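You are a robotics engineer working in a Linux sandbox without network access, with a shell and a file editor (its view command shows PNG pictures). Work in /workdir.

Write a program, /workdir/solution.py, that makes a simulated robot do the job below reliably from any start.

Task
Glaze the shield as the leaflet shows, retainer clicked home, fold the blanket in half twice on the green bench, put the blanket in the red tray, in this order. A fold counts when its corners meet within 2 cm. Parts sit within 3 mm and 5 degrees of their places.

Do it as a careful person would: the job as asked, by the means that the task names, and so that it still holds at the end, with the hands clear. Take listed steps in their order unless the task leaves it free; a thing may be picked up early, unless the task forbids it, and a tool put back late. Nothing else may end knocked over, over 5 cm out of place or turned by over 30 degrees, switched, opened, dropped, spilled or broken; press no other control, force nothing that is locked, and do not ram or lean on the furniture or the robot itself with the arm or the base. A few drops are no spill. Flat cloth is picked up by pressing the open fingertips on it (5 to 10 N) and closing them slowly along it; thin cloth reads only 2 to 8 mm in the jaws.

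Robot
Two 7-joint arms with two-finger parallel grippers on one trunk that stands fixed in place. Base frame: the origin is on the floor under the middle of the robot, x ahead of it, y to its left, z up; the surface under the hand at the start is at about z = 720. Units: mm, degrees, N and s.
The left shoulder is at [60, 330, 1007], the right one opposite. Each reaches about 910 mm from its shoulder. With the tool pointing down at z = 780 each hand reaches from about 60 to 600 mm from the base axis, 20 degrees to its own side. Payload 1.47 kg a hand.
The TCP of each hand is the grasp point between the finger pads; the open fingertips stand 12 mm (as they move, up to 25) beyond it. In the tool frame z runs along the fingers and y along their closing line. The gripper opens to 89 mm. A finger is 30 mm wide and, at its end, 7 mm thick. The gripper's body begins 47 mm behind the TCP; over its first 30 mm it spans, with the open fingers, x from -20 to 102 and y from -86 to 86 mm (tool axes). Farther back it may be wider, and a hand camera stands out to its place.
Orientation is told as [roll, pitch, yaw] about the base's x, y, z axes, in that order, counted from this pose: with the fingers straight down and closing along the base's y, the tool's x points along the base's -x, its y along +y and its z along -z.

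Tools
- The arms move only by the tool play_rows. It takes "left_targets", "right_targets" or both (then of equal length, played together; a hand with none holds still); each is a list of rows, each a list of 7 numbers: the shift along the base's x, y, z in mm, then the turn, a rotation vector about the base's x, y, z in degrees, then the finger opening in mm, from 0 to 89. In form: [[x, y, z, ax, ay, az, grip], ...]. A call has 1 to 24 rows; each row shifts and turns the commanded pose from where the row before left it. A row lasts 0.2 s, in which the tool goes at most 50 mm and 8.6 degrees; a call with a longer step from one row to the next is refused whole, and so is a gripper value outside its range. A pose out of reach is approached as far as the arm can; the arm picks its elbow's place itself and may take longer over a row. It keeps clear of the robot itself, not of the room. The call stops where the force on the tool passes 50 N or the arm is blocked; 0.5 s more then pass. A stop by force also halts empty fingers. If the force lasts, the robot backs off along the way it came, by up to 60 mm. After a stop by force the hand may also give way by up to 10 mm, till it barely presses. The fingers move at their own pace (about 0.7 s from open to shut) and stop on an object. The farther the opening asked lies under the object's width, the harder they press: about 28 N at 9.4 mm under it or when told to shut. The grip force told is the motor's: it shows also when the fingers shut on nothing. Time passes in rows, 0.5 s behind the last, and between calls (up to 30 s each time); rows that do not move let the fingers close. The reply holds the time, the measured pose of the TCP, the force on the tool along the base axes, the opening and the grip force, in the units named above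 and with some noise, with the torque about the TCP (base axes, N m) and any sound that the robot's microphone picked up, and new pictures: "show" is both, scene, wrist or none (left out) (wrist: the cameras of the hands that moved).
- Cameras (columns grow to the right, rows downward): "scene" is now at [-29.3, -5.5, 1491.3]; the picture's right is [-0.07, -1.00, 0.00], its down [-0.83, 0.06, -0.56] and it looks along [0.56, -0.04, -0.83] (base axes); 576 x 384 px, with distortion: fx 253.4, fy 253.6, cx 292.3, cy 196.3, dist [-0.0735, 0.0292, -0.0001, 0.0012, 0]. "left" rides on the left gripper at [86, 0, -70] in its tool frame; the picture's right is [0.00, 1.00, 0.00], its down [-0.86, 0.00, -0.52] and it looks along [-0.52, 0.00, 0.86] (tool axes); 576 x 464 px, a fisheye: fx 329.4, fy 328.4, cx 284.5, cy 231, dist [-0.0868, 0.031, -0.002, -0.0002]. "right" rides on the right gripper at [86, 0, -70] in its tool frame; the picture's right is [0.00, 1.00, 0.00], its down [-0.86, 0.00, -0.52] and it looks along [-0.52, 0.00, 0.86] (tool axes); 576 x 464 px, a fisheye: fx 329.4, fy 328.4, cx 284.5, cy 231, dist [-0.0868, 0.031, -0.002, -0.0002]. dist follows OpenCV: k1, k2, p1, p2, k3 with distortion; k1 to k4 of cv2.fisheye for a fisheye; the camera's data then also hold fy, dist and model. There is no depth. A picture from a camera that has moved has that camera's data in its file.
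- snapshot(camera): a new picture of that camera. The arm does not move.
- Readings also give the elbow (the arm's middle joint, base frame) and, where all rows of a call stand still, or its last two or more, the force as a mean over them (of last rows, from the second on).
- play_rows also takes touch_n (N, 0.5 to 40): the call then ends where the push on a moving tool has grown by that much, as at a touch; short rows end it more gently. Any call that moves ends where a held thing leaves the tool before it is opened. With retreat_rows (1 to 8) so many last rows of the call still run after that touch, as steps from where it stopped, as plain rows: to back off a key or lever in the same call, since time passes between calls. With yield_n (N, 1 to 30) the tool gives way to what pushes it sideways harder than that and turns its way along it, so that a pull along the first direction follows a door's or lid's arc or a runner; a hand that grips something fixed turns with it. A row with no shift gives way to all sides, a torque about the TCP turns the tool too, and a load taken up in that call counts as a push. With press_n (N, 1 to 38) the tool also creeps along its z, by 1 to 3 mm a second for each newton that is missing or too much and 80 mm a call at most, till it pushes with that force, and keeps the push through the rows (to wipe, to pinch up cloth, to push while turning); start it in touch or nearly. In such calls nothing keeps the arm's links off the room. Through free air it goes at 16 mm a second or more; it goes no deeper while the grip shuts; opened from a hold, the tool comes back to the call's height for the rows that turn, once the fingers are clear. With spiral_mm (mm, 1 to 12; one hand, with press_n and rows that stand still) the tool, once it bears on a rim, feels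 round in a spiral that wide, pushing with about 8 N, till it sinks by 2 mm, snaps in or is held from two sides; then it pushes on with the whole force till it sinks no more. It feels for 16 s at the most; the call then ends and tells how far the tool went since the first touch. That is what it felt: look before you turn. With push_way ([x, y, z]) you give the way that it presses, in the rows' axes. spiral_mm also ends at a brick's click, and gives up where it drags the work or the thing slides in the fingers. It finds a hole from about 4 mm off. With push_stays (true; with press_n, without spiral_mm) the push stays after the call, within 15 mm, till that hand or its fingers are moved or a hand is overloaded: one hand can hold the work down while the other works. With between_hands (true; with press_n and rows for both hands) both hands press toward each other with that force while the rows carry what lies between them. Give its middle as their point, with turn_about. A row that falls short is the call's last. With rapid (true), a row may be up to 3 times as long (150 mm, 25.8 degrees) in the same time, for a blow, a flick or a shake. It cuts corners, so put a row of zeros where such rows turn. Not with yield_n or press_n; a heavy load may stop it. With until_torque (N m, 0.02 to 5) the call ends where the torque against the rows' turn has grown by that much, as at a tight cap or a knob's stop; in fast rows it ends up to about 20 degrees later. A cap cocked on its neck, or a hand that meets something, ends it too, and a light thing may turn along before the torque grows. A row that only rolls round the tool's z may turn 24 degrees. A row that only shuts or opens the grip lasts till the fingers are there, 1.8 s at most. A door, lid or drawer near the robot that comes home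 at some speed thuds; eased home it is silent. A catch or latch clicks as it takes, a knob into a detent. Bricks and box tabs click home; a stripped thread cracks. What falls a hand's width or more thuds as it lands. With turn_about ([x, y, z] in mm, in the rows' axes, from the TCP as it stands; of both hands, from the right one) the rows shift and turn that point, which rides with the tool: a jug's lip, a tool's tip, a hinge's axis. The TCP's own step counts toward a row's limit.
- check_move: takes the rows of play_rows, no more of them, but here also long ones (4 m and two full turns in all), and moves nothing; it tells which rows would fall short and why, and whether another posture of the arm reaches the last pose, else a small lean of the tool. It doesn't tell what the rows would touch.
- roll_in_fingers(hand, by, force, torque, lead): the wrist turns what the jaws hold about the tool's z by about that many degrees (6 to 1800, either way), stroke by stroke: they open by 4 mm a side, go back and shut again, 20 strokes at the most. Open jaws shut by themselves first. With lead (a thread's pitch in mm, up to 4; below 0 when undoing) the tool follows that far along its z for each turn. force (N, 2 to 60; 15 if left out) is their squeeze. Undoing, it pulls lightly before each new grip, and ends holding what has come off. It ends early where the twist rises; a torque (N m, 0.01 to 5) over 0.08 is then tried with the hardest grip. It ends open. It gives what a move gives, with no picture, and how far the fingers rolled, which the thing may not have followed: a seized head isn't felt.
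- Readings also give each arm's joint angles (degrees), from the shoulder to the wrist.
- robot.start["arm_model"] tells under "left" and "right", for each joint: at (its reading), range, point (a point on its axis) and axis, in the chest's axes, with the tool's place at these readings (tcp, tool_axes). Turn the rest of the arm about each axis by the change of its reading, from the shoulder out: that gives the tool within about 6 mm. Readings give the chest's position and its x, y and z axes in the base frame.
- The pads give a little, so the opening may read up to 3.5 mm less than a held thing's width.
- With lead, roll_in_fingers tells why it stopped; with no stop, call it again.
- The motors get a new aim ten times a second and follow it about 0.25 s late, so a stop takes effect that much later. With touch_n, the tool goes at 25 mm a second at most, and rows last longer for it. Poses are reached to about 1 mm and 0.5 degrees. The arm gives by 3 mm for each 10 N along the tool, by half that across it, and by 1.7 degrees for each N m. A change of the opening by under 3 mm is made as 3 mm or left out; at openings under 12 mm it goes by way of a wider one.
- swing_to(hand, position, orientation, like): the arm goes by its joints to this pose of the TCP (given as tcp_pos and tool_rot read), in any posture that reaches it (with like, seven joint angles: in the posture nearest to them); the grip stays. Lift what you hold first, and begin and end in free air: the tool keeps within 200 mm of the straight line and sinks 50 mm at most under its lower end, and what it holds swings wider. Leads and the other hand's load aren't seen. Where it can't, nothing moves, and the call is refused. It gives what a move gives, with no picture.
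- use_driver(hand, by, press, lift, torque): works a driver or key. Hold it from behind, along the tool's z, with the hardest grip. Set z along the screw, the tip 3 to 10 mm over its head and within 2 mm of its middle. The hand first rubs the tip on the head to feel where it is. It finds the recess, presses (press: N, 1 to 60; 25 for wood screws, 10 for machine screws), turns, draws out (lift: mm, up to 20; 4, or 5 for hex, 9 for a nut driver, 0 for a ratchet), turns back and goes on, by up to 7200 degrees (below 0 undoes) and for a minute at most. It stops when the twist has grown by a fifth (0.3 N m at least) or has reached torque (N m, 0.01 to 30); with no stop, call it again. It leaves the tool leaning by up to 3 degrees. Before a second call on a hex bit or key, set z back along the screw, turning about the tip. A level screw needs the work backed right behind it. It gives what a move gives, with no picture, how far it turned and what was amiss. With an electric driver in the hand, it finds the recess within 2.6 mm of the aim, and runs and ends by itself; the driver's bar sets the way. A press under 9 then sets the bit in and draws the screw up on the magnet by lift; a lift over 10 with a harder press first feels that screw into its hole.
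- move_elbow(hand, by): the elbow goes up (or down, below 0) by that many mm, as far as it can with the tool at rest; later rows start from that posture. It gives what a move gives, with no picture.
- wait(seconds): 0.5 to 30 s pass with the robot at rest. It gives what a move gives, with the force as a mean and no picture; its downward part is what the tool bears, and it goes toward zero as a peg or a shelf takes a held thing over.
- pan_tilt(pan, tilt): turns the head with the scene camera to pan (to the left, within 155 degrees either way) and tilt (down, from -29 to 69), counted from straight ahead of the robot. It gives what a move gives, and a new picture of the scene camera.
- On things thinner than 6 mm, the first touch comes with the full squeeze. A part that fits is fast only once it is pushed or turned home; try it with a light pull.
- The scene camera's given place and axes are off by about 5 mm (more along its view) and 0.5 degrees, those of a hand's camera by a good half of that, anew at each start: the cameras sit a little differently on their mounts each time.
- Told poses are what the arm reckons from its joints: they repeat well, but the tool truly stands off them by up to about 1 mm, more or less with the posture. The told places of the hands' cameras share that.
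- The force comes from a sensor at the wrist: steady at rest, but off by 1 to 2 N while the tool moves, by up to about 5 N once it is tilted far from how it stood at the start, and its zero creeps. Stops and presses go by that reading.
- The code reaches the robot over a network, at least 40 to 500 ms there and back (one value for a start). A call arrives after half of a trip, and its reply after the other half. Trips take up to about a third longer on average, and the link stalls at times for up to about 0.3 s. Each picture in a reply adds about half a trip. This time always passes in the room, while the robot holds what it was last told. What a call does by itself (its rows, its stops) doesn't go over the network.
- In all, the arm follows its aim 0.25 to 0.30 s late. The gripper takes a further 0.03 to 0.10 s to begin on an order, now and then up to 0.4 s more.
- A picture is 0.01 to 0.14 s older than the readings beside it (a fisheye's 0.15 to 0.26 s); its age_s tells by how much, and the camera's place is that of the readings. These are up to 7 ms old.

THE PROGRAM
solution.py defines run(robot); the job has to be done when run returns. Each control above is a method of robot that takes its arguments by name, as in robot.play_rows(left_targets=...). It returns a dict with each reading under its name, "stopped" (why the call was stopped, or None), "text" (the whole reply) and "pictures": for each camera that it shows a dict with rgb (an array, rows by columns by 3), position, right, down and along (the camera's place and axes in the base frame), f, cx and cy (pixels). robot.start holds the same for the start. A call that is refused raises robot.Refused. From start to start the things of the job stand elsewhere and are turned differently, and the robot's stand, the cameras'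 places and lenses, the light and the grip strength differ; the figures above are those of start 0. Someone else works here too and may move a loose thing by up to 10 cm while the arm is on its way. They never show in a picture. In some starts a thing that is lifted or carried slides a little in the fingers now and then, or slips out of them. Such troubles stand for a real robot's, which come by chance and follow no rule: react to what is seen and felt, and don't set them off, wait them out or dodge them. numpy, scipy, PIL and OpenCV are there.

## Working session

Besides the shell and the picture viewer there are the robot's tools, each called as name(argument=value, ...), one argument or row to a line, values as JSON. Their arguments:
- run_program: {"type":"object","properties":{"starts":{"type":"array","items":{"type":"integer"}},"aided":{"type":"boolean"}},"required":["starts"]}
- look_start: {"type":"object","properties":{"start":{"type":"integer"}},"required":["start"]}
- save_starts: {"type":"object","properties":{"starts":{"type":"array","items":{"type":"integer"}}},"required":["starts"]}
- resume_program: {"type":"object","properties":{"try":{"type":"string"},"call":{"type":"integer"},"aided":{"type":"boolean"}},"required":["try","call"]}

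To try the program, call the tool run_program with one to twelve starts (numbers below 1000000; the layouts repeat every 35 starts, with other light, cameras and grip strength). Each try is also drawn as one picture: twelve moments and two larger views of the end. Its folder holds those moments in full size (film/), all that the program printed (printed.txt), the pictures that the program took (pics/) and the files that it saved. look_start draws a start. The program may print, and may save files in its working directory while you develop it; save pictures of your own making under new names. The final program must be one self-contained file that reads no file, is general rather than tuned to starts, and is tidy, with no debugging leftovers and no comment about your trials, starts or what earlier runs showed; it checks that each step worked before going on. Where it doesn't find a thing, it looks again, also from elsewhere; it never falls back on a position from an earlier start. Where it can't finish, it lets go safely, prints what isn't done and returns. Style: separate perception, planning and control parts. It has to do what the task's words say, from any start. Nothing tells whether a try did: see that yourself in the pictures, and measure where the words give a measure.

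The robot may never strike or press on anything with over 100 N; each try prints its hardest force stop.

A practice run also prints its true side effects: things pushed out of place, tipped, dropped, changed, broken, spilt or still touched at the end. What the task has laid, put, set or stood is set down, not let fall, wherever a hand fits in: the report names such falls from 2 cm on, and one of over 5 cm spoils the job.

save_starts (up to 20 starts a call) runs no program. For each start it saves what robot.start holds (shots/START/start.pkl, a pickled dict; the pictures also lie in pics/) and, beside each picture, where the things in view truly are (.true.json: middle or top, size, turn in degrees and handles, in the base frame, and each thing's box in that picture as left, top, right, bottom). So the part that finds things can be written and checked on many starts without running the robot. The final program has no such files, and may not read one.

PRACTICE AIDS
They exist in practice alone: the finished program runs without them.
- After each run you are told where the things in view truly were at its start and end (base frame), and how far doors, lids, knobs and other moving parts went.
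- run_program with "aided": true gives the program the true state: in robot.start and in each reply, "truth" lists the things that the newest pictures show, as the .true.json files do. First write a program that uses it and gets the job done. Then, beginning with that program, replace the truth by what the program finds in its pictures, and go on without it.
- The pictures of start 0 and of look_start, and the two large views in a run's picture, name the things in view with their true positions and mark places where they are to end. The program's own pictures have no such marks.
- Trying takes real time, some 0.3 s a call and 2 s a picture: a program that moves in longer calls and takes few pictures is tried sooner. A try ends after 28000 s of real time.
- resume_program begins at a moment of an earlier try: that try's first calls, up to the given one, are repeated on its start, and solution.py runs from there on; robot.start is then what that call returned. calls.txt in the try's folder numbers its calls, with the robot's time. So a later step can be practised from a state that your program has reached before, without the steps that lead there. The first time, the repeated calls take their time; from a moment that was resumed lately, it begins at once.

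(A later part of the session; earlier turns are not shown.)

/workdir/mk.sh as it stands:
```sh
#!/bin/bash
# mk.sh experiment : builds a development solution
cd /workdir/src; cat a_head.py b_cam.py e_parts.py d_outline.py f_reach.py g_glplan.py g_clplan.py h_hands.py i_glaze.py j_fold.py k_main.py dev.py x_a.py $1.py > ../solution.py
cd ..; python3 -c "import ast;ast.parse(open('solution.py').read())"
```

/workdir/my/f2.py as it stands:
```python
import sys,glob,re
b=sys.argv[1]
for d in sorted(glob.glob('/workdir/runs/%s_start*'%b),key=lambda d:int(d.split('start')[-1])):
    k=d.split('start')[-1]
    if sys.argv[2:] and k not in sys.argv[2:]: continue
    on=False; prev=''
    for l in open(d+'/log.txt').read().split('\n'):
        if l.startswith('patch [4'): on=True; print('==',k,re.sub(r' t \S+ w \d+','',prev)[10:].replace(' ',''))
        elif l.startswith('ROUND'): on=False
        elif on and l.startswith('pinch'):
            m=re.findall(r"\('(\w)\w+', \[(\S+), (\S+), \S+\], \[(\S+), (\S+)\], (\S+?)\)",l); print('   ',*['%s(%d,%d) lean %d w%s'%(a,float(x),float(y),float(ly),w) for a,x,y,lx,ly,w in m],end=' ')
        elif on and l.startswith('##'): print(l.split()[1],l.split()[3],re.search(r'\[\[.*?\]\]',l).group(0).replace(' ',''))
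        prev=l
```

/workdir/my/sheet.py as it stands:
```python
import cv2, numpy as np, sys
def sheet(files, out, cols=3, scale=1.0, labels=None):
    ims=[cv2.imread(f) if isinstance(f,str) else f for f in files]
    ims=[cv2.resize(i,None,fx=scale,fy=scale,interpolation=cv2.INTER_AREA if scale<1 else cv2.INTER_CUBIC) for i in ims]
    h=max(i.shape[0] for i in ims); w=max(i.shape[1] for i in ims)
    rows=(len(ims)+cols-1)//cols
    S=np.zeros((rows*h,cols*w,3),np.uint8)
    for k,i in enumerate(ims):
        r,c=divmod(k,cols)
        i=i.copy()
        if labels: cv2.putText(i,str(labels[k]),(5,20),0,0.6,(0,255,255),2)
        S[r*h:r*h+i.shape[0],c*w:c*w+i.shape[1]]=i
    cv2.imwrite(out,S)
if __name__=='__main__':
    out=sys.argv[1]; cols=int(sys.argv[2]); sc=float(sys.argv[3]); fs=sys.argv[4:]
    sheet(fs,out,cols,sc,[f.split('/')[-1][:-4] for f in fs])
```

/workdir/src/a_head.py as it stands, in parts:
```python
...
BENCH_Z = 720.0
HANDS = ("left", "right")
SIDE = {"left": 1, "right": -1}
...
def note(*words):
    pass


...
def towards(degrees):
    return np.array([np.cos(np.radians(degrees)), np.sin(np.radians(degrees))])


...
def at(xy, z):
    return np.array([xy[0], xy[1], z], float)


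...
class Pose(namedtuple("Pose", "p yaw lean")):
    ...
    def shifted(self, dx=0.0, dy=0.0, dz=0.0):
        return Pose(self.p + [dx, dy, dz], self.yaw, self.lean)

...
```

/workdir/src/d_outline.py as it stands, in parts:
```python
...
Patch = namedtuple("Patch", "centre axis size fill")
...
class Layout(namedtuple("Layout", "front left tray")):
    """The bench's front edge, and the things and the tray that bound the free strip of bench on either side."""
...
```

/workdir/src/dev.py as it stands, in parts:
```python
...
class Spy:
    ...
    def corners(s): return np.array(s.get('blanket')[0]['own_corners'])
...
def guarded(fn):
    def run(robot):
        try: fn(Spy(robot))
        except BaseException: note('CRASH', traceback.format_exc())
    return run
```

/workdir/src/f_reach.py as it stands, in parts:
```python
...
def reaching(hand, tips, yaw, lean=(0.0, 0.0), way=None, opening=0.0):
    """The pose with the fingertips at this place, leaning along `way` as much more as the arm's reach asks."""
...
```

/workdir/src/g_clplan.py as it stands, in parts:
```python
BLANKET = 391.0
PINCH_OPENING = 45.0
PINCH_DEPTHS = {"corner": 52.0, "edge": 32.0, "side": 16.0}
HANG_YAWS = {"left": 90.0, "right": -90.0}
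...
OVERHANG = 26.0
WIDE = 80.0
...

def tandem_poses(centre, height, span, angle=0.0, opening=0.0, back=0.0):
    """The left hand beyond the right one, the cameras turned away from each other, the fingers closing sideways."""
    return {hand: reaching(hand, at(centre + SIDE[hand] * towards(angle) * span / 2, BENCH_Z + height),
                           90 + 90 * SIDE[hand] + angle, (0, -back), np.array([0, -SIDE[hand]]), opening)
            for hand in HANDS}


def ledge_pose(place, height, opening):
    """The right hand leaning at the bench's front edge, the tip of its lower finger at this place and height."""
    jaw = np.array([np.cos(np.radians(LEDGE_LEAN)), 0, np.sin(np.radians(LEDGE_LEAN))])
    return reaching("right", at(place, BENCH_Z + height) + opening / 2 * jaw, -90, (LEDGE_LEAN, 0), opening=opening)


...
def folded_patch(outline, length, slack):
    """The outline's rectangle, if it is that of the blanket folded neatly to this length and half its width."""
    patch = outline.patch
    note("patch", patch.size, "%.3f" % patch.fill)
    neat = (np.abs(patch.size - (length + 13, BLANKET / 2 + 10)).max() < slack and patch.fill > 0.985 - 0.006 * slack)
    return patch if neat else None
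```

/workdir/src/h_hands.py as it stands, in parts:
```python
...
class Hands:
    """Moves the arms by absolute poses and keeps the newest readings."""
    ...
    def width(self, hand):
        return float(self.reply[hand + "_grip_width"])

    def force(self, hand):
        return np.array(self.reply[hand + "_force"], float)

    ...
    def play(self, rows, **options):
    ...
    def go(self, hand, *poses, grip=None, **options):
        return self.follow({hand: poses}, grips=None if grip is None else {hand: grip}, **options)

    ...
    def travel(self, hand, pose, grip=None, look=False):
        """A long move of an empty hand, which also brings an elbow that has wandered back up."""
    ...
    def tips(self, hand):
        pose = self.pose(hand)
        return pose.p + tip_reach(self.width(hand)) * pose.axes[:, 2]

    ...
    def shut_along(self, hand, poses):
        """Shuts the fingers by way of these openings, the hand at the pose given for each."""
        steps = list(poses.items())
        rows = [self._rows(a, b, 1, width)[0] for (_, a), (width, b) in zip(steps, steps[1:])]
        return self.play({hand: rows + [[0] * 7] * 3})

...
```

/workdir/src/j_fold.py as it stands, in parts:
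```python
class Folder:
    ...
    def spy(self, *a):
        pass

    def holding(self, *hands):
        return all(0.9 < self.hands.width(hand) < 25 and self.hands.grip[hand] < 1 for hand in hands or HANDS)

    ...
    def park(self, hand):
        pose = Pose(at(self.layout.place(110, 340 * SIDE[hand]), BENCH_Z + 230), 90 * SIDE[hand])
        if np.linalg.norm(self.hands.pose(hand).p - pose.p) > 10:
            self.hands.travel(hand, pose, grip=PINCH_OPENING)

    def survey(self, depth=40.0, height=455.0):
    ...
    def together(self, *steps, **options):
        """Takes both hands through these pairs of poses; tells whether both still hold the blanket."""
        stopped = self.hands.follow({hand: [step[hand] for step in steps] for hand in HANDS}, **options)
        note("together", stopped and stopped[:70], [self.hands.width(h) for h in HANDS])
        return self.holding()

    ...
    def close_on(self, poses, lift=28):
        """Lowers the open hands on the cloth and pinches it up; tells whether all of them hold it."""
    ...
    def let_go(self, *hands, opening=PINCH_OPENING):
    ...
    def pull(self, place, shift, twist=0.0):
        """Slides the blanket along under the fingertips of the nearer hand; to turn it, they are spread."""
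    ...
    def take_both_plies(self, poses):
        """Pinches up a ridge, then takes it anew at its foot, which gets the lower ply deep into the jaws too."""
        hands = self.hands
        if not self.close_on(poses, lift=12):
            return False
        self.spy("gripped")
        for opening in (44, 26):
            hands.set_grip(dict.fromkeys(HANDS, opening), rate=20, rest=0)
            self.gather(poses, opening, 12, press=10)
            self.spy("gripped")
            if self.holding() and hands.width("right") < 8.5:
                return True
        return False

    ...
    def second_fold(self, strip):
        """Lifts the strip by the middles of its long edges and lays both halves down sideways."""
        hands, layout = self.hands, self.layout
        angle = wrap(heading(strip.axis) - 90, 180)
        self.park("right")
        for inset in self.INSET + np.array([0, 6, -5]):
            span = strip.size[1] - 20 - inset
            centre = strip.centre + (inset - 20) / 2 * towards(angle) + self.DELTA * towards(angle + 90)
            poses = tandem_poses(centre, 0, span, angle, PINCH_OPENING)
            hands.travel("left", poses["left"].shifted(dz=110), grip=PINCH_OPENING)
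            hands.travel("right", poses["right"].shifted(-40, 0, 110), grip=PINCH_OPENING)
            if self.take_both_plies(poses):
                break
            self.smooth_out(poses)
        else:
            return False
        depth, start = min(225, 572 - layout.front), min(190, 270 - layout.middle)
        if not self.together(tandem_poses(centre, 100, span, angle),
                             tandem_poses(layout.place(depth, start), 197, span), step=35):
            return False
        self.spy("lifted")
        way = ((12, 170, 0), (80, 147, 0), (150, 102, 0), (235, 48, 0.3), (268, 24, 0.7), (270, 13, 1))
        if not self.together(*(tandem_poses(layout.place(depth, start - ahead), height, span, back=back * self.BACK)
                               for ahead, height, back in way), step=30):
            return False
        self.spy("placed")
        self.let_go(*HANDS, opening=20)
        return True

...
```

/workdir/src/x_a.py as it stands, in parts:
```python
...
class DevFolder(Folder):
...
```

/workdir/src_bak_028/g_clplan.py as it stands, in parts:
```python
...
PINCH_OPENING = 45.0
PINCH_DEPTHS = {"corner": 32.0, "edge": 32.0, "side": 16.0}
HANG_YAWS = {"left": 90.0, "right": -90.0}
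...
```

```bash
cd /workdir; python3 my/f2.py 030 | cut -c1-220; python3 my/f2.py 029 50 | cut -c1-200; grep -h "^layout" runs/029_start50/log.txt runs/030_start60/log.txt runs/030_start59/log.txt; grep -n "call 94 \|call 9[0-9] " runs/029_start50/log.txt; grep -h "^S \|^face" runs/029_start50/log.txt runs/030_start6[08]/log.txt
```

```text
== 59 call178[[317,-234,722],[318,160,721],[312,163,724],[314,-227,730]][394,6,390,7,397,387][400.5202.5]0.97
    l(492,-31) lean 0 w5.7 r(336,-31) lean 0 w2.4 gripped 185 [[319,-216,722],[314,147,721],[307,147,724],[316,-209,730]]
    l(492,-31) lean 0 w5.1 r(336,-31) lean 0 w3.9 gripped 189 [[324,-204,722],[320,139,721],[309,134,724],[318,-193,730]]
lifted 190 [[426,150,734],[427,165,734],[404,173,755],[412,130,758]]
placed 192 [[420,54,721],[422,60,722],[401,43,723],[404,17,721]]
survey 197 [[420,54,721],[422,60,722],[401,43,723],[404,17,721]]
== 60 call159[[373,-234,721],[367,-232,726],[368,162,723],[374,157,721]][6,394,7,391,396,389][402.203.9]0.97
    l(551,-29) lean 0 w1.7 r(394,-29) lean 0 w2.7 gripped 166 [[372,-213,721],[365,-210,726],[380,142,723],[386,138,721]]
    l(551,-29) lean 0 w2.3 r(394,-29) lean 0 w4.0 gripped 170 [[345,-189,721],[339,-183,727],[381,133,723],[386,129,721]]
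lifted 171 [[439,167,753],[443,139,768],[463,161,757],[496,161,727]]
placed 173 [[435,41,721],[426,10,721],[465,47,724],[498,71,721]]
survey 178 [[435,41,721],[426,11,721],[465,48,724],[498,72,721]]
== 63 call226[[365,-232,724],[363,158,723],[369,165,722],[371,-230,721]][390,9,395,6,397,388][406.6206.8]0.96
    l(549,-29) lean 0 w4.1 r(390,-30) lean 0 w7.1 gripped 233 [[366,-213,724],[361,146,723],[367,152,722],[372,-212,721]]
    l(549,-29) lean 0 w4.8 r(390,-30) lean 0 w4.1 gripped 237 [[368,-196,724],[367,134,723],[374,141,723],[374,-199,721]]
lifted 238 [[457,146,754],[456,172,755],[470,169,736],[474,164,735]]
placed 240 [[452,23,721],[456,44,727],[466,57,723],[472,54,721]]
survey 244 [[452,23,721],[456,44,727],[466,57,723],[472,54,721]]
== 68 call223[[418,-81,721],[421,313,721],[416,313,727],[413,-80,722]][394,5,393,5,394,393][402.3205.2]0.97
    l(594,119) lean 0 w4.1 r(436,121) lean 0 w4.8 gripped 229 [[417,-61,721],[420,299,721],[415,299,726],[413,-60,722]]
    l(594,119) lean 0 w4.1 r(436,121) lean 0 w4.8 gripped 233 [[418,-44,721],[418,282,721],[412,282,726],[413,-43,722]]
lifted 234 [[478,270,748],[478,278,750],[472,288,755],[477,269,749]]
placed 236 [[474,155,723],[473,158,725],[470,161,729],[468,146,721]]
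survey 241 [[474,156,723],[473,158,725],[470,160,729],[468,146,721]]
== 69 call339[[310,-233,722],[316,-231,721],[316,165,721],[328,152,744]][6,396,17,385,398,383][408.1207.2]0.96
    l(490,-26) lean 0 w7.3 r(330,-24) lean 0 w2.4 gripped 346 [[305,-208,722],[314,-209,723],[308,146,721],[318,129,744]]
    l(490,-26) lean 0 w5.9 r(330,-24) lean 0 w4.1 gripped 350 [[305,-187,721],[318,-197,723],[310,136,721],[316,113,742]]
lifted 351 [[406,161,752],[427,161,733],[407,164,752],[408,184,781]]
placed 353 [[399,24,721],[422,58,721],[400,46,721],[405,21,744]]
survey 357 [[399,24,721],[423,58,721],[400,46,721],[406,22,744]]
== 70 call209[[317,-234,726],[313,-229,727],[317,162,724],[322,157,722]][6,391,7,391,396,386][401.1206.2]0.96
    l(494,-33) lean 0 w6.3 r(335,-30) lean 0 w4.5 gripped 216 [[296,-207,726],[292,-202,728],[329,150,724],[333,146,722]]
    l(494,-33) lean 0 w3.8 r(335,-30) lean 0 w5.2 gripped 220 [[300,-197,726],[297,-191,728],[330,136,723],[335,132,721]]
lifted 221 [[400,173,747],[393,168,759],[421,181,756],[432,181,754]]
placed 223 [[396,48,721],[388,28,721],[421,48,727],[429,46,725]]
survey 227 [[396,49,721],[388,29,721],[421,48,727],[429,47,725]]
== 50 call94[[414,-234,721],[415,161,721],[411,165,723],[411,-227,722]][395,5,392,7,399,388][405.205.5]0.97
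    l(587,-26) lean 0 w11.5 r(431,-26) lean 0 w11.5 gripped 102 [[420,-218,721],[415,139,721],[411,142,723],[416,-208,722]]
lifted 103 [[505,110,721],[606,200,727],[473,186,753],[497,145,734]]
placed 105 [[537,107,721],[680,127,722],[463,45,721],[498,44,721]]
survey 110 [[537,107,721],[680,127,723],[463,45,721],[498,44,721]]
== 50 call182[[417,-235,721],[416,160,721],[409,163,723],[416,-222,734]][395,7,385,13,398,382][406.204.3]0.97
    l(587,-27) lean 0 w4.3 r(432,-28) lean 0 w11.2 gripped 189 [[423,-219,721],[419,137,721],[413,140,723],[421,-203,734]]
lifted 190 [[532,111,723],[551,208,721],[474,168,754],[499,165,742]]
placed 192 [[540,41,721],[566,99,721],[475,49,722],[484,38,721]]
survey 197 [[540,41,721],[566,100,721],[475,49,722],[484,38,721]]
layout Layout(front=np.float64(379.9793291963634), left=np.float64(204.54026588717386), tray=Patch(centre=array([ 661.4, -406.8]), axis=array([1., 0.]), size=array([267., 267.]), fill=np.float64(0.9324585558677756)))
layout Layout(front=np.float64(381.0523242954686), left=np.float64(204.6433523822925), tray=Patch(centre=array([ 661.4, -407. ]), axis=array([1., 0.]), size=array([270., 267.]), fill=np.float64(0.9269666076317669)))
layout Layout(front=np.float64(380.20302989147484), left=np.float64(204.21703255531983), tray=Patch(centre=array([ 662. , -406.8]), axis=array([1., 0.]), size=array([267., 267.]), fill=np.float64(0.9250098914086938)))
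layout Layout(front=np.float64(339.59999999999997), left=np.float64(203.2), tray=Patch(centre=array([ 611.9, -412.8]), axis=array([0., 1.]), size=array([264., 264.]), fill=np.float64(0.9400832966522009)))
layout Layout(front=np.float64(339.6227837187129), left=np.float64(204.3735811972551), tray=Patch(centre=array([ 612.7, -411.1]), axis=array([1., 0.]), size=array([267., 264.]), fill=np.float64(0.9314355673701955)))
layout Layout(front=np.float64(283.8938777211702), left=np.float64(199.10332482753842), tray=Patch(centre=array([ 558.2, -407.3]), axis=array([1., 0.]), size=array([267., 264.]), fill=np.float64(0.9005364685200762)))
layout Layout(front=np.float64(283.7937255577651), left=np.float64(195.9974879931333), tray=Patch(centre=array([ 558.4, -408.2]), axis=array([0., 1.]), size=array([264., 264.]), fill=np.float64(0.9279446439460315)))
42:## placed call 90 t 242.40 w 1221 [[414, -234, 721], [415, 161, 721], [411, 165, 723], [411, -227, 722]] [395, 5, 392, 7, 399, 388] [586. 151. 730.] [ 585. -218.  731.]
43:## survey call 94 t 249.60 w 1243 [[414, -234, 721], [415, 161, 721], [411, 165, 723], [411, -227, 722]] [395, 5, 392, 7, 399, 388] [405.  205.5] 0.97
S [756. 315.]
S [706. 315.]
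S [756. 465.]
face 385.83 384.45
```

```bash
cd /workdir; cp -r src src_bak_030; python3 - <<'E'
s=open('src/g_clplan.py').read()
s=s.replace('"corner": 52.0','"corner": 32.0')
open('src/g_clplan.py','w').write(s)
E
cat > src/x_24.py <<'E'

class LedgeFolder(DevFolder):
    NEAR, FAR, LEAN = 12, 4, 22
    def shot(s, what):
        s.hands.play({h: [[0] * 6 + [s.hands.grip[h]]] * 2 for h in HANDS}, show='both'); s.spy(what)
    def grip_ledge(self, y):
        hands, place = self.hands, np.array([self.layout.front - 3, y])
        hands.travel("right", ledge_pose(place + (-38, 0), 90, WIDE), grip=WIDE)
        hands.go("right", *(ledge_pose(place + (depth, 0), height, WIDE)
                            for depth, height in ((-38, 4), (-22, -16), (-6, -32), (0, -30), (0, 3))), step=15, rest=1)
        hands.shut_along("right", {width: ledge_pose(place, 3, width) for width in (WIDE, 65, 50, 40, 30, 22, 14, 7)})
        note("ledge", hands.width("right"))
        return self.holding("right")
    def second_fold(self, strip):
        hands, layout = self.hands, self.layout
        near = strip.centre[0] - strip.size[1] / 2 + 5
        note('strip', strip)
        self.pull(np.array([near + 48, strip.centre[1]]), np.array([layout.front - OVERHANG - near, 0]))
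        o = self.survey(30, 380); strip = o.patch
        note('strip', strip)
        y = strip.centre[1]; far = strip.centre[0] + strip.size[1] / 2 - 25
        self.park("left")
        self.grip_ledge(y + self.NEAR)
        self.shot('gripped')
        pose = reaching("left", at((far, y + self.FAR), BENCH_Z), 180, way=np.array([0, -1]), opening=PINCH_OPENING)
        hands.travel("left", pose.shifted(dz=110), grip=PINCH_OPENING)
        self.close_on({"left": pose}, lift=12)
        self.shot('gripped')
        span = far - layout.front + 3
        def poses(x, y, height, lean, drop):
            return {"left": reaching("left", at((x + span, y + self.FAR), BENCH_Z + height - drop), 180, way=np.array([0, -1])),
                    "right": reaching("right", at((x, y + self.NEAR), BENCH_Z + height), -90, (lean, 0))}
        depth, start = min(145, 492 - layout.front), min(190, 270 - layout.middle)
        x = layout.front + depth; y0 = layout.middle + start
        self.together(poses(layout.front + 10, y, 45, 38, 0), poses(layout.front + 50, y, 120, 35, 12), poses(x, y0, 217, 30, 20), step=35)
        self.shot('lifted')
        way = ((12, 190, 20), (80, 165, 18), (150, 115, 13), (235, 55, 7), (268, 26, 2), (270, 13, 0))
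        self.together(*(poses(x, y0 - ahead, height, self.LEAN, drop) for ahead, height, drop in way), step=30)
        self.spy("placed")
        self.let_go(*HANDS, opening=20)
        return True
E
cat src/x_24.py > src/x_25.py; cat >> src/x_25.py <<'E'
def experiment(robot):
    H = Hands(robot); F = LedgeFolder(H); F.layout = Layout(385.6, 204.5, Patch(np.array([661.4, -406.8]), np.array([1.0, 0]), np.array([270., 270.]), 1))
    o = F.survey(30, 380)
    F.second_fold(o.patch); folded_patch(F.survey(60, 380), BLANKET / 2, 7)
run = guarded(experiment)
E
./mk.sh x_25
```

```text
(no output)
```

resume_program(
  try="029_start50",
  call=94,
  aided=true,
)

```text
start 50: the program ran to its end; ended at 312 s after 27 calls; force stops 0; side effects: none; picture: runs/031_start50/film.png
truly, at the start (base frame, mm): cover lens middle [495.0, 220.0, 733.0], turned 4.0 degrees; cover lens middle [485.0, 390.0, 733.0], turned 0.0 degrees; filter lens middle [489.0, 312.0, 733.0], turned -1.0 degrees; lens retainer middle [512.0, 123.0, 726.0], turned -20.0 degrees; blanket middle [609.0, -92.0, 741.0], its own corners [[633.0, -30.0, 721.0], [733.0, -120.0, 722.0], [505.0, -169.0, 735.0], [542.0, 24.0, 722.0]], 29% lying open; green bench top [745.0, -20.0, 720.0], turned -90.0 degrees; blanket tray top [660.0, -410.0, 724.0], turned -90.0 degrees
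truly, at the end (base frame, mm): cover lens middle [495.0, 220.0, 733.0], turned 4.0 degrees; cover lens middle [485.0, 390.0, 733.0], turned 0.0 degrees; filter lens middle [489.0, 312.0, 733.0], turned -1.0 degrees; lens retainer middle [476.0, 505.0, 726.0], turned 0.0 degrees; blanket middle [553.0, -48.0, 726.0], its own corners [[446.0, 21.0, 722.0], [444.0, 29.0, 723.0], [443.0, 37.0, 724.0], [444.0, 6.0, 721.0]], 26% lying open; green bench top [745.0, -20.0, 720.0], turned -90.0 degrees; blanket tray top [660.0, -410.0, 724.0], turned -90.0 degrees; hand shield middle [756.0, 315.0, 744.0], turned -90.0 degrees
```

```bash
cd /workdir; cat runs/031_start50/log.txt | cut -c1-220; ls runs/031_start50/v runs/031_start50/o
```

```text
## survey call 2 t 252.30 w 1058 [[414, -234, 721], [415, 161, 721], [411, 165, 723], [411, -227, 722]] [395, 5, 392, 7, 399, 388] [405.7 204.5] 0.97
strip Patch(centre=array([505.9, -33. ]), axis=array([-0.,  1.]), size=array([405.7, 204.5]), fill=np.float64(0.9679146046028372))
## survey call 8 t 263.70 w 1085 [[371, -233, 711], [371, 163, 718], [366, 167, 719], [366, -227, 714]] [396, 6, 394, 7, 400, 390] [406.5 202.5] 0.96
strip Patch(centre=array([461.1, -32.1]), axis=array([0., 1.]), size=array([406.5, 202.5]), fill=np.float64(0.962033765318626))
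ledge 3.10
## gripped call 12 t 273.90 w 1121 [[366, -231, 716], [368, 161, 720], [364, 165, 721], [363, -224, 717]] [392, 5, 389, 7, 396, 385]
pinch [('left', [537.0, -28.0, 743.0], [0.0, 0.0], 5.9)]
## gripped call 18 t 287.80 w 1214 [[384, -228, 721], [382, 162, 721], [378, 166, 723], [380, -222, 722]] [390, 5, 388, 7, 394, 384]
together None [5.9, 2.8]
## lifted call 20 t 292.30 w 1260 [[451, 173, 776], [432, 181, 795], [425, 184, 804], [449, 145, 778]] [20, 7, 45, 28, 28, 39] [645. 160. 917.] [492. 167. 936.]
together None [4.3, 3.1]
## placed call 22 t 296.90 w 1314 [[446, 21, 722], [444, 28, 723], [443, 36, 724], [444, 6, 721]] [7, 8, 30, 15, 15, 22] [ 647. -110.  734.] [ 494. -100.  734.]
## survey call 27 t 312.00 w 1374 [[446, 21, 722], [444, 29, 723], [443, 37, 724], [444, 6, 721]] [8, 8, 31, 15, 16, 23] [210.6 207.9] 0.91
patch [210.6 207.9] 0.913
runs/031_start50/o:
002.png
008.png
027.png

runs/031_start50/v:
002_right.json
002_right.png
008_right.json
008_right.png
012_left.json
012_left.png
012_right.json
012_right.png
012_scene.json
012_scene.png
018_left.json
018_left.png
018_right.json
018_right.png
018_scene.json
018_scene.png
020_left.json
020_left.png
020_right.json
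020_right.png
020_scene.json
020_scene.png
022_left.json
022_left.png
022_right.json
022_right.png
022_scene.json
022_scene.png
027_right.json
027_right.png
```

```bash
cd /workdir/runs/031_start50; python3 ../../my/sheet.py ../../my/a.png 3 0.9 v/012_right.png v/018_right.png v/018_left.png v/020_right.png v/020_scene.png v/022_right.png v/022_left.png v/027_right.png o/027.png
```

```text
(no output)
```

View /workdir/my/a.png

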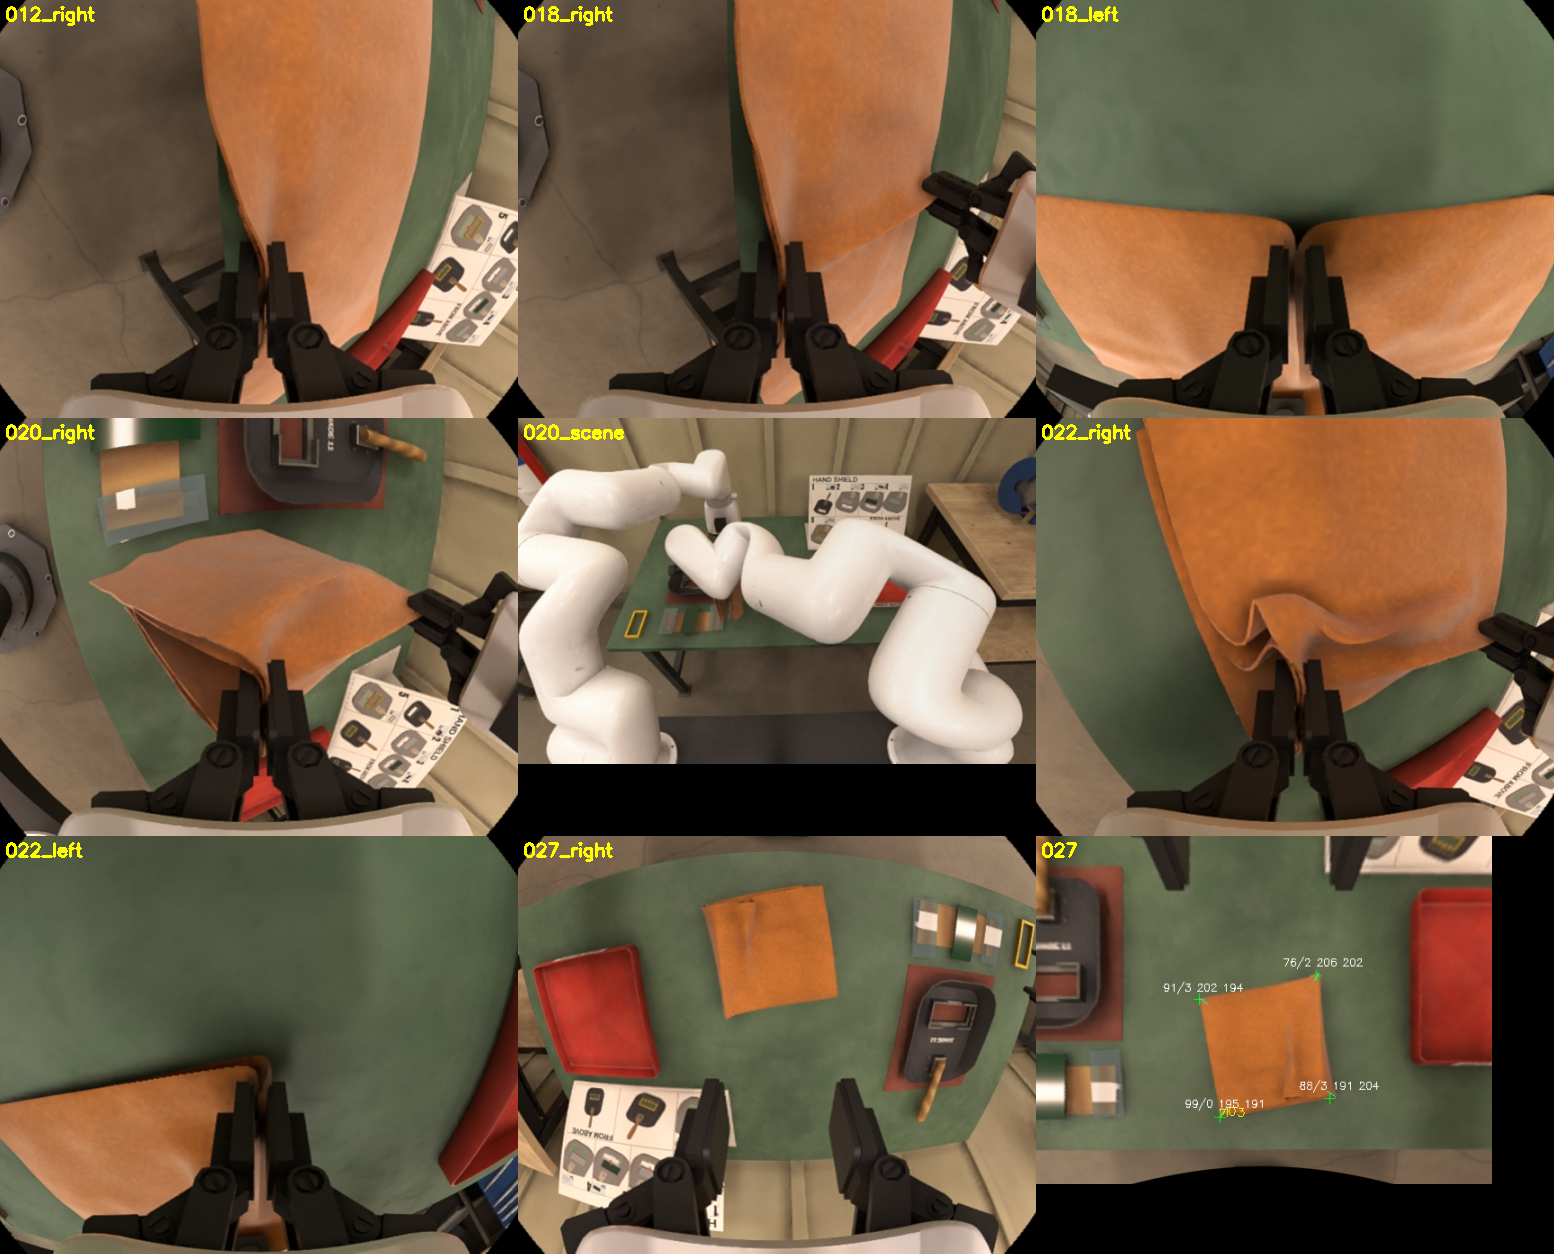

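```bash
cd /workdir; python3 - <<'E'
s=open('src/x_24.py').read()
a=s.index("        def poses(x, y, height"); b=s.index('        self.spy("placed")')
s=s[:a]+'''        def poses(x, y, height, low):
            return {"left": reaching("left", at((x + span, y + self.FAR), BENCH_Z + height), 180, way=np.array([0, -1])),
                    "right": reaching("right", at((x, y + self.NEAR), BENCH_Z + height - low), -90, (self.LEAN, 0))}
        depth, start = min(145, 492 - layout.front), min(190, 270 - layout.middle)
        x = layout.front + depth; y0 = layout.middle + start
        self.together(poses(layout.front + 10, y, 45, 8), poses(layout.front + 50, y, 120, 18), poses(x, y0, 203, 18), step=35)
        self.shot('lifted')
        way = ((12, 176, 18), (80, 150, 16), (150, 104, 13), (235, 48, 8), (268, 24, 5), (272, 13, 3))
        self.together(*(poses(x, y0 - ahead, height, low) for ahead, height, low in way), step=30)
'''+s[b:]
s=s.replace("12, 4, 22","12, 4, 38").replace("        self.shot('gripped')\n","",1)
open('src/x_24.py','w').write(s)
open('src/x_25b.py','w').write(open('src/x_25.py').read().split("def experiment")[1].join(["def experiment",""]))
E
cat src/x_24.py src/x_25b.py > src/x_25.py; ./mk.sh x_25
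```

```text
(no output)
```

resume_program(
  try="029_start50",
  call=94,
  aided=true,
)

```text
start 50: the program ran to its end; ended at 307 s after 26 calls; force stops 0; side effects: none; picture: runs/032_start50/film.png
truly, at the start (base frame, mm): cover lens middle [495.0, 220.0, 733.0], turned 4.0 degrees; cover lens middle [485.0, 390.0, 733.0], turned 0.0 degrees; filter lens middle [489.0, 312.0, 733.0], turned -1.0 degrees; lens retainer middle [512.0, 123.0, 726.0], turned -20.0 degrees; blanket middle [609.0, -92.0, 741.0], its own corners [[633.0, -30.0, 721.0], [733.0, -120.0, 722.0], [505.0, -169.0, 735.0], [542.0, 24.0, 722.0]], 29% lying open; green bench top [745.0, -20.0, 720.0], turned -90.0 degrees; blanket tray top [660.0, -410.0, 724.0], turned -90.0 degrees
truly, at the end (base frame, mm): cover lens middle [495.0, 220.0, 733.0], turned 4.0 degrees; cover lens middle [485.0, 390.0, 733.0], turned 0.0 degrees; filter lens middle [489.0, 312.0, 733.0], turned -1.0 degrees; lens retainer middle [476.0, 505.0, 726.0], turned 0.0 degrees; blanket middle [560.0, -43.0, 725.0], its own corners [[461.0, 52.0, 721.0], [473.0, 53.0, 725.0], [468.0, 49.0, 726.0], [457.0, 32.0, 722.0]], 25% lying open; green bench top [745.0, -20.0, 720.0], turned -90.0 degrees; blanket tray top [660.0, -410.0, 724.0], turned -90.0 degrees; hand shield middle [756.0, 315.0, 744.0], turned -90.0 degrees
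```

```bash
cd /workdir/runs/032_start50; cut -c1-220 log.txt; python3 ../../my/sheet.py ../../my/a.png 3 0.8 v/019_right.png v/019_left.png v/021_right.png v/021_left.png v/026_right.png o/026.png
```

```text
## survey call 2 t 252.30 w 10 [[414, -234, 721], [415, 161, 721], [411, 165, 723], [411, -227, 722]] [395, 5, 392, 7, 399, 388] [405.7 204.5] 0.97
strip Patch(centre=array([506., -33.]), axis=array([-0.,  1.]), size=array([405.7, 204.5]), fill=np.float64(0.9672744678665578))
## survey call 8 t 264.10 w 47 [[370, -233, 714], [371, 163, 719], [367, 167, 720], [367, -227, 715]] [396, 5, 394, 6, 400, 390] [406.5 204. ] 0.96
strip Patch(centre=array([460.3, -30.6]), axis=array([0., 1.]), size=array([406.5, 204. ]), fill=np.float64(0.959301207106467))
ledge 3.10
pinch [('left', [537.0, -27.0, 743.0], [0.0, 0.0], 7.1)]
## gripped call 17 t 287.20 w 197 [[371, -229, 720], [390, 160, 721], [387, 164, 723], [369, -223, 719]] [389, 5, 387, 6, 393, 383]
together None [6.8, 2.8]
## lifted call 19 t 291.60 w 251 [[475, 162, 730], [480, 189, 755], [469, 195, 763], [469, 148, 739]] [27, 12, 47, 15, 33, 42] [646. 160. 923.] [493. 168. 905.]
together None [6.8, 3.1]
## placed call 21 t 296.40 w 290 [[461, 51, 721], [473, 52, 725], [469, 48, 726], [458, 31, 722]] [12, 5, 20, 20, 8, 25] [ 647. -111.  733.] [ 492. -103.  730.]
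## survey call 26 t 306.70 w 334 [[461, 52, 721], [473, 53, 725], [468, 49, 726], [457, 32, 722]] [12, 6, 20, 20, 7, 26] [216.4 199.7] 0.93
patch [216.4 199.7] 0.927
```

View /workdir/my/a.png

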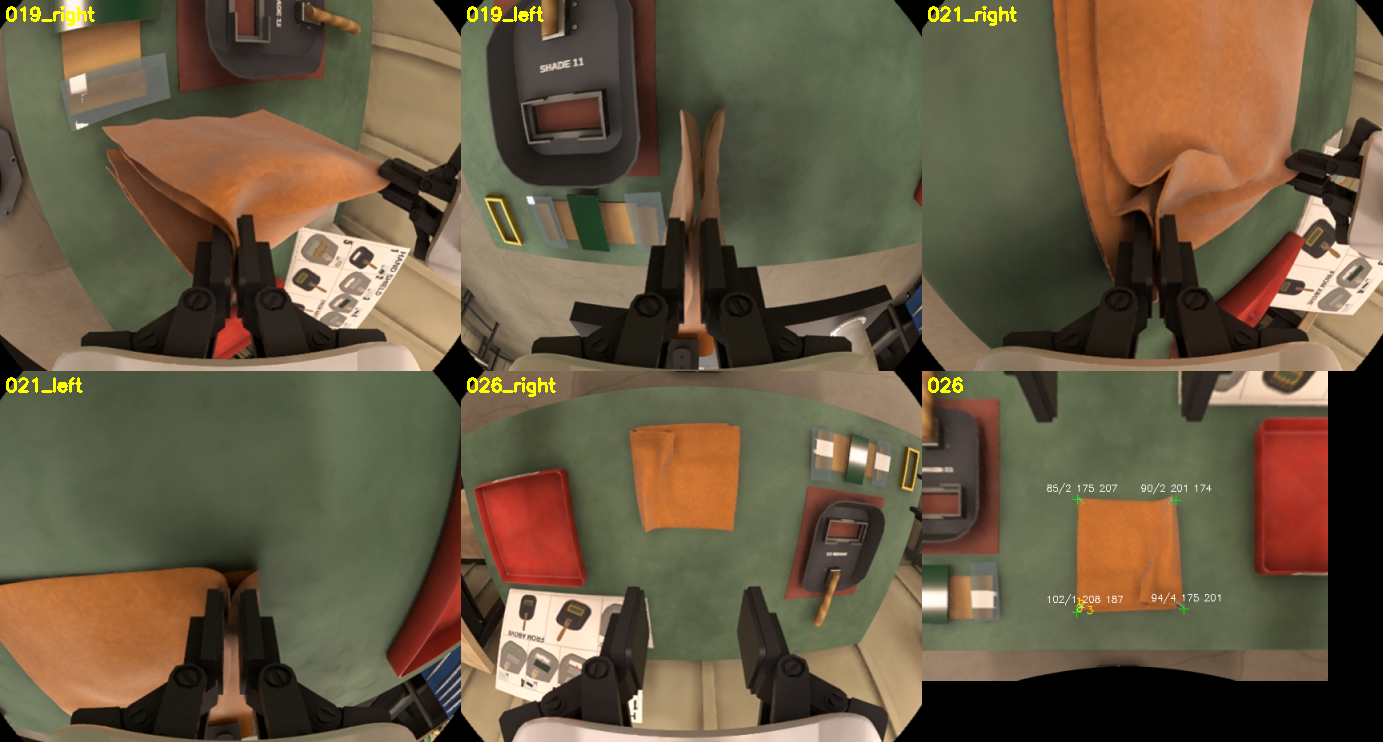

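```bash
cd /workdir; python3 my/f2.py 026 | cut -c1-200
```

```text
== 35 call233[[316,163,722],[317,-235,721],[314,-233,722],[316,153,723]][398,3,386,10,396,388][405.2206.5]0.97
    l(496,-31) lean 0 w6.3 r(336,-32) lean 0 w7.8 gripped 240 [[317,152,722],[318,-215,721],[315,-213,722],[317,143,723]]
    l(496,-31) lean 0 w4.1 r(336,-32) lean 0 w4.8 gripped 244 [[313,134,722],[316,-195,721],[313,-193,722],[313,124,723]]
lifted 245 [[404,161,749],[410,152,749],[408,151,755],[407,165,758]]
placed 247 [[407,-8,726],[415,-12,721],[411,-26,721],[411,-15,727]]
survey 251 [[406,0,726],[415,-4,721],[410,-17,721],[410,-7,727]]
== 36 call221[[358,-225,724],[363,-226,722],[354,166,721],[353,158,734]][5,392,8,383,391,384][407.4206.]0.96
    l(534,-28) lean 0 w4.0 r(375,-31) lean 0 w6.8 gripped 228 [[358,-210,724],[363,-211,722],[355,152,721],[354,144,735]]
    l(534,-28) lean 0 w4.0 r(375,-31) lean 0 w5.2 gripped 232 [[358,-193,724],[363,-194,722],[355,135,721],[355,127,735]]
lifted 233 [[456,148,754],[462,155,749],[457,157,747],[457,172,758]]
placed 235 [[450,4,721],[456,16,721],[451,25,722],[456,20,743]]
survey 241 [[450,4,721],[455,16,721],[450,25,722],[456,15,743]]
== 37 call189[[362,264,724],[363,-131,722],[366,-133,721],[365,260,722]][395,3,393,5,397,391][405.205.1]0.97
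    l(543,67) lean 0 w5.0 r(384,66) lean 0 w2.5 smoothed 199 [[358,259,724],[360,-119,722],[367,-129,721],[368,263,724]]
    l(543,67) lean 0 w5.8 r(390,66) lean 0 w2.5 smoothed 210 [[356,254,723],[358,-117,722],[365,-127,721],[372,264,725]]
    l(543,67) lean 0 w6.1 r(379,66) lean 0 w2.5 smoothed 220 [[360,253,722],[361,-120,721],[367,-129,721],[374,263,725]]
== 38 call214[[312,-131,721],[319,-133,721],[314,263,721],[317,257,742]][7,396,6,388,394,390][403.5205.5]0.97
    l(493,70) lean 0 w6.0 r(335,70) lean 0 w3.2 smoothed 224 [[312,-124,721],[318,-127,721],[308,259,721],[311,254,743]]
    l(493,70) lean 0 w7.2 r(341,70) lean 0 w4.8 gripped 230 [[310,-108,721],[317,-110,721],[314,250,721],[317,244,743]]
    l(493,70) lean 0 w4.0 r(341,70) lean 0 w4.0 gripped 234 [[311,-87,721],[317,-90,721],[315,234,721],[318,228,743]]
    l(493,70) lean 0 w4.0 r(341,70) lean 0 w4.8 gripped 238 [[315,-73,721],[321,-76,721],[315,219,721],[318,212,743]]
lifted 239 [[406,261,755],[423,258,749],[405,263,752],[404,289,761]]
placed 241 [[406,57,721],[420,68,723],[407,77,723],[412,74,744]]
survey 246 [[407,62,721],[420,74,723],[408,83,723],[412,81,744]]
== 39 call211[[311,-132,723],[312,-132,721],[315,266,721],[317,258,741]][1,398,8,390,398,390][403.5205.5]0.96
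    l(493,72) lean 0 w2.0 r(334,72) lean 0 w6.8 gripped 217 [[312,-111,723],[313,-111,721],[312,254,721],[314,246,742]]
    l(493,72) lean 0 w4.0 r(334,72) lean 0 w4.8 gripped 221 [[312,-91,723],[312,-92,721],[298,237,721],[301,228,742]]
lifted 222 [[399,263,762],[427,266,731],[411,262,733],[396,278,756]]
placed 224 [[385,54,721],[412,94,721],[387,93,721],[384,73,741]]
survey 229 [[385,62,721],[412,101,721],[388,101,721],[384,82,739]]
== 39 call385[[316,267,721],[320,256,739],[317,-127,730],[319,-126,727]][11,383,2,393,394,382][403.2204.9]0.97
    l(494,75) lean 0 w6.0 r(336,74) lean 0 w6.8 gripped 391 [[316,256,721],[320,245,739],[317,-106,730],[319,-106,727]]
    l(494,75) lean 0 w4.0 r(336,74) lean 0 w4.4 gripped 395 [[321,245,721],[323,232,739],[317,-88,730],[319,-87,727]]
lifted 396 [[427,261,733],[417,280,763],[406,246,757],[411,258,757]]
placed 398 [[420,103,721],[414,80,743],[401,64,721],[406,73,721]]
survey 403 [[420,108,721],[415,86,744],[402,69,721],[406,78,721]]
== 40 call209[[307,-231,725],[309,-229,723],[311,168,724],[309,156,724]][2,397,12,387,399,385][405.1205.3]0.97
    l(480,-28) lean 0 w6.5 r(321,-28) lean 0 w6.8 gripped 216 [[306,-210,725],[308,-209,723],[308,155,724],[306,144,724]]
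    l(480,-28) lean 0 w5.2 r(321,-28) lean 0 w4.8 gripped 220 [[306,-191,725],[308,-190,723],[307,137,723],[306,126,724]]
lifted 221 [[410,158,753],[413,159,751],[410,168,749],[410,178,759]]
placed 223 [[404,-20,721],[407,-12,721],[405,-4,726],[405,-10,728]]
survey 227 [[398,-20,721],[402,-11,721],[399,-4,726],[399,-11,728]]
== 42 call293[[360,166,723],[363,162,721],[363,-230,721],[359,-225,727]][5,392,6,391,396,387][403.9203.8]0.97
    l(537,-28) lean 0 w2.4 r(380,-29) lean 0 w2.4 smoothed 304 [[358,163,721],[364,165,721],[366,-223,721],[363,-217,727]]
    l(537,-28) lean 0 w2.8 r(386,-29) lean 0 w2.8 smoothed 314 [[367,162,721],[374,166,721],[357,-211,721],[354,-205,727]]
    l(537,-28) lean 0 w4.0 r(375,-29) lean 0 w4.8 gripped 320 [[357,146,721],[364,150,721],[364,-209,721],[361,-203,727]]
    l(537,-28) lean 0 w4.8 r(375,-29) lean 0 w6.4 gripped 324 [[357,130,721],[364,134,721],[364,-194,721],[361,-188,727]]
lifted 325 [[455,159,755],[462,161,752],[462,157,750],[461,149,753]]
placed 327 [[455,-6,724],[458,-10,723],[458,-14,721],[456,-21,721]]
survey 331 [[454,1,724],[457,-2,723],[457,-6,721],[456,-13,721]]
== 43 call269[[413,-180,724],[417,-178,722],[415,214,721],[413,208,733]][4,392,6,388,394,386][403.6205.1]0.97
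    l(594,18) lean 0 w3.9 r(436,18) lean 0 w7.0 gripped 275 [[412,-160,724],[417,-158,722],[419,203,721],[418,197,734]]
    l(594,18) lean 0 w5.1 r(436,18) lean 0 w6.6 gripped 279 [[412,-142,724],[417,-141,722],[416,185,721],[415,179,734]]
lifted 280 [[470,189,752],[475,190,754],[470,192,749],[470,216,754]]
placed 282 [[468,25,721],[474,32,721],[468,41,722],[470,40,737]]
survey 286 [[467,32,721],[473,38,721],[467,47,722],[469,46,737]]
== 44 call372[[410,-172,730],[424,214,721],[431,220,721],[414,-175,721]][386,9,395,5,392,389][406.7206.1]0.96
    l(599,20) lean 0 w4.1 r(440,25) lean 0 w6.7 gripped 378 [[414,-154,731],[424,201,721],[430,206,721],[418,-157,721]]
    l(599,20) lean 0 w4.1 r(440,25) lean 0 w4.1 gripped 382 [[417,-139,731],[429,188,721],[438,197,721],[421,-143,721]]
    l(599,20) lean 0 w4.1 r(440,25) lean 0 w4.1 gripped 386 [[418,-123,731],[427,172,721],[439,184,721],[424,-133,721]]
    l(599,20) lean 0 w3.6 r(440,25) lean 0 w4.1 gripped 390 [[429,-120,732],[434,167,721],[447,180,721],[437,-131,721]]
smoothed 394 [[428,-140,731],[434,190,721],[447,203,721],[437,-150,721]]
    l(599,20) lean 0 w4.1 r(446,25) lean 0 w4.3 gripped 400 [[429,-121,731],[436,169,721],[449,182,721],[439,-134,721]]
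    l(599,20) lean 0 w3.1 r(446,25) lean 0 w10.1 gripped 404 [[432,-108,733],[441,157,721],[455,170,721],[443,-122,721]]
    l(599,20) lean 0 w4.1 r(446,25) lean 0 w4.3 gripped 408 [[430,-94,732],[444,145,721],[460,160,721],[441,-110,721]]
lifted 409 [[477,177,778],[491,187,779],[503,190,759],[494,188,759]]
placed 411 [[477,-31,721],[491,-7,726],[502,8,725],[492,5,728]]
survey 416 [[479,-32,721],[492,-2,724],[503,12,722],[493,10,724]]
== 45 call222[[315,263,721],[313,256,723],[314,-135,724],[316,-133,723]][7,391,2,396,398,389][403.7205.3]0.96
    l(492,67) lean 0 w6.1 r(333,66) lean 0 w7.0 gripped 228 [[312,249,721],[310,242,723],[314,-115,724],[316,-113,723]]
    l(492,67) lean 0 w3.8 r(333,66) lean 0 w5.1 gripped 232 [[312,232,721],[310,225,723],[315,-98,724],[317,-96,723]]
lifted 233 [[410,263,747],[411,263,753],[411,251,752],[414,258,751]]
placed 235 [[407,93,724],[408,91,726],[406,76,721],[411,85,721]]
survey 239 [[406,92,724],[407,90,726],[406,76,721],[410,85,721]]
```

```bash
cd /workdir; python3 - <<'E'
s=open('src/g_clplan.py').read()
a=s.index("def tandem_poses"); b=s.index("def ledge_pose")
s=s[:a]+'''def tandem_poses(centre, height, span, angle=0.0, opening=0.0, lean=0.0):
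    """The left hand beyond the right one, the cameras turned away from each other, the fingers closing sideways."""
    return {hand: reaching(hand, at(centre + SIDE[hand] * towards(angle) * span / 2, BENCH_Z + height),
                           90 + 90 * SIDE[hand] + angle, (0, lean * (hand == "right")), np.array([0, -SIDE[hand]]), opening)
            for hand in HANDS}


'''+s[b:]
open('src/g_clplan.py','w').write(s)
s=open('src/j_fold.py').read()
s=s.replace("back=back * self.BACK","lean=back * self.BACK")
s=s.replace('''        if not self.close_on(poses, lift=12):
            return False
        self.spy("gripped")
        for opening in (44, 26):''','''        if not self.close_on(poses, lift=12) or hands.width("right") < 4.2:
            return False
        self.spy("gripped")
        for opening in (44, 26):''')
s=s.replace('''if self.holding() and hands.width("right") < 8.5:''','''if self.holding() and 3.8 < hands.width("right") < 8.5:''')
open('src/j_fold.py','w').write(s)
E
cat > src/x_26.py <<'E'
def experiment(robot):
    H = Hands(robot); F = DevFolder(H); F.layout = Layout(385.6, 204.5, Patch(np.array([661.4, -406.8]), np.array([1.0, 0]), np.array([270., 270.]), 1))
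    F.DELTA, F.BACK = -1, 25
    o = F.survey(30, 380)
    F.second_fold(o.patch); folded_patch(F.survey(60, 380), BLANKET / 2, 7)
run = guarded(experiment)
E
./mk.sh x_26
```

```text
(no output)
```

resume_program(
  try="029_start50",
  call=94,
  aided=true,
)

```text
start 50: the program ran to its end; ended at 325 s after 35 calls; force stops 0; side effects: none; picture: runs/033_start50/film.png
truly, at the start (base frame, mm): cover lens middle [495.0, 220.0, 733.0], turned 4.0 degrees; cover lens middle [485.0, 390.0, 733.0], turned 0.0 degrees; filter lens middle [489.0, 312.0, 733.0], turned -1.0 degrees; lens retainer middle [512.0, 123.0, 726.0], turned -20.0 degrees; blanket middle [609.0, -92.0, 741.0], its own corners [[633.0, -30.0, 721.0], [733.0, -120.0, 722.0], [505.0, -169.0, 735.0], [542.0, 24.0, 722.0]], 29% lying open; green bench top [745.0, -20.0, 720.0], turned -90.0 degrees; blanket tray top [660.0, -410.0, 724.0], turned -90.0 degrees
truly, at the end (base frame, mm): cover lens middle [495.0, 220.0, 733.0], turned 4.0 degrees; cover lens middle [485.0, 390.0, 733.0], turned 0.0 degrees; filter lens middle [489.0, 312.0, 733.0], turned -1.0 degrees; lens retainer middle [476.0, 505.0, 726.0], turned 0.0 degrees; blanket middle [508.0, -31.0, 722.0], its own corners [[413.0, -226.0, 721.0], [420.0, 165.0, 722.0], [411.0, 160.0, 723.0], [409.0, -215.0, 722.0]], 52% lying open; green bench top [745.0, -20.0, 720.0], turned -90.0 degrees; blanket tray top [660.0, -410.0, 724.0], turned -90.0 degrees; hand shield middle [756.0, 315.0, 744.0], turned -90.0 degrees
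```

```bash
cd /workdir/runs/033_start50; cut -c1-220 log.txt; ls v
```

```text
## survey call 2 t 252.30 w 9 [[414, -234, 721], [415, 161, 721], [411, 165, 723], [411, -227, 722]] [395, 5, 392, 7, 399, 388] [405.7 204.5] 0.97
pinch [('left', [588.0, -34.0, 743.0], [0.0, 0.0], 4.0), ('right', [431.0, -34.0, 743.0], [0.0, 0.0], 2.5)]
## smoothed call 13 t 274.60 w 120 [[418, -232, 721], [414, 163, 722], [404, 158, 723], [412, -221, 721]] [395, 11, 379, 12, 390, 384]
pinch [('left', [588.0, -34.0, 743.0], [0.0, 0.0], 6.5), ('right', [437.0, -34.0, 743.0], [0.0, 0.0], 2.5)]
## smoothed call 23 t 300.80 w 256 [[418, -233, 721], [421, 163, 722], [411, 158, 723], [413, -222, 721]] [396, 11, 380, 12, 391, 385]
pinch [('left', [588.0, -34.0, 743.0], [0.0, 0.0], 7.1), ('right', [426.0, -34.0, 743.0], [0.0, 0.0], 2.5)]
## smoothed call 33 t 320.90 w 401 [[413, -226, 721], [420, 165, 722], [411, 160, 723], [409, -215, 722]] [391, 10, 375, 11, 386, 380]
## survey call 35 t 324.80 w 409 [[413, -226, 721], [420, 165, 722], [411, 160, 723], [409, -215, 722]] [391, 10, 375, 11, 386, 380] [405.1 204.3] 0.97
patch [405.1 204.3] 0.968
002_right.json
002_right.png
035_right.json
035_right.png
```

```bash
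cd /workdir; cat > src/x_27.py <<'E'
def experiment(robot):
    H = Hands(robot); F = DevFolder(H); F.layout = Layout(385.6, 204.5, Patch(np.array([661.4, -406.8]), np.array([1.0, 0]), np.array([270., 270.]), 1))
    F.park('left')
    for node, press, opening, x in ((8, 7, 45, 431), (12, 18, 45, 431), (4, 10, 56, 422)):
        c = robot.corners(); y = (c[1][1] + c[2][1]) / 2 - (16 - node) * 24.5 if node >= 8 else (c[0][1] + c[3][1]) / 2 + node * 24.5
        pose = reaching('right', np.array([x, y, BENCH_Z]), 0, opening=opening)
        H.travel('right', pose.shifted(dz=70), grip=opening); H.go('right', pose.shifted(dz=16))
        H.go('right', pose.shifted(dz=-8), step=5, touch_n=3)
        for ws in ((opening, 32), (20,), (10,), (0,)):
            H.play({'right': [[0] * 6 + [w] for w in ws]}, press_n=press, show='wrist')
            note(node, press, robot.n, H.width('right'), H.tips('right'), H.force('right'), robot.corners().astype(int).tolist())
        H.go('right', H.pose('right').shifted(dz=12), step=15, rest=2, show='wrist')
        note('lifted', robot.n, H.width('right'), robot.corners().astype(int).tolist())
        F.let_go('right')
run = guarded(experiment)
E
./mk.sh x_27
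```

```text
(no output)
```

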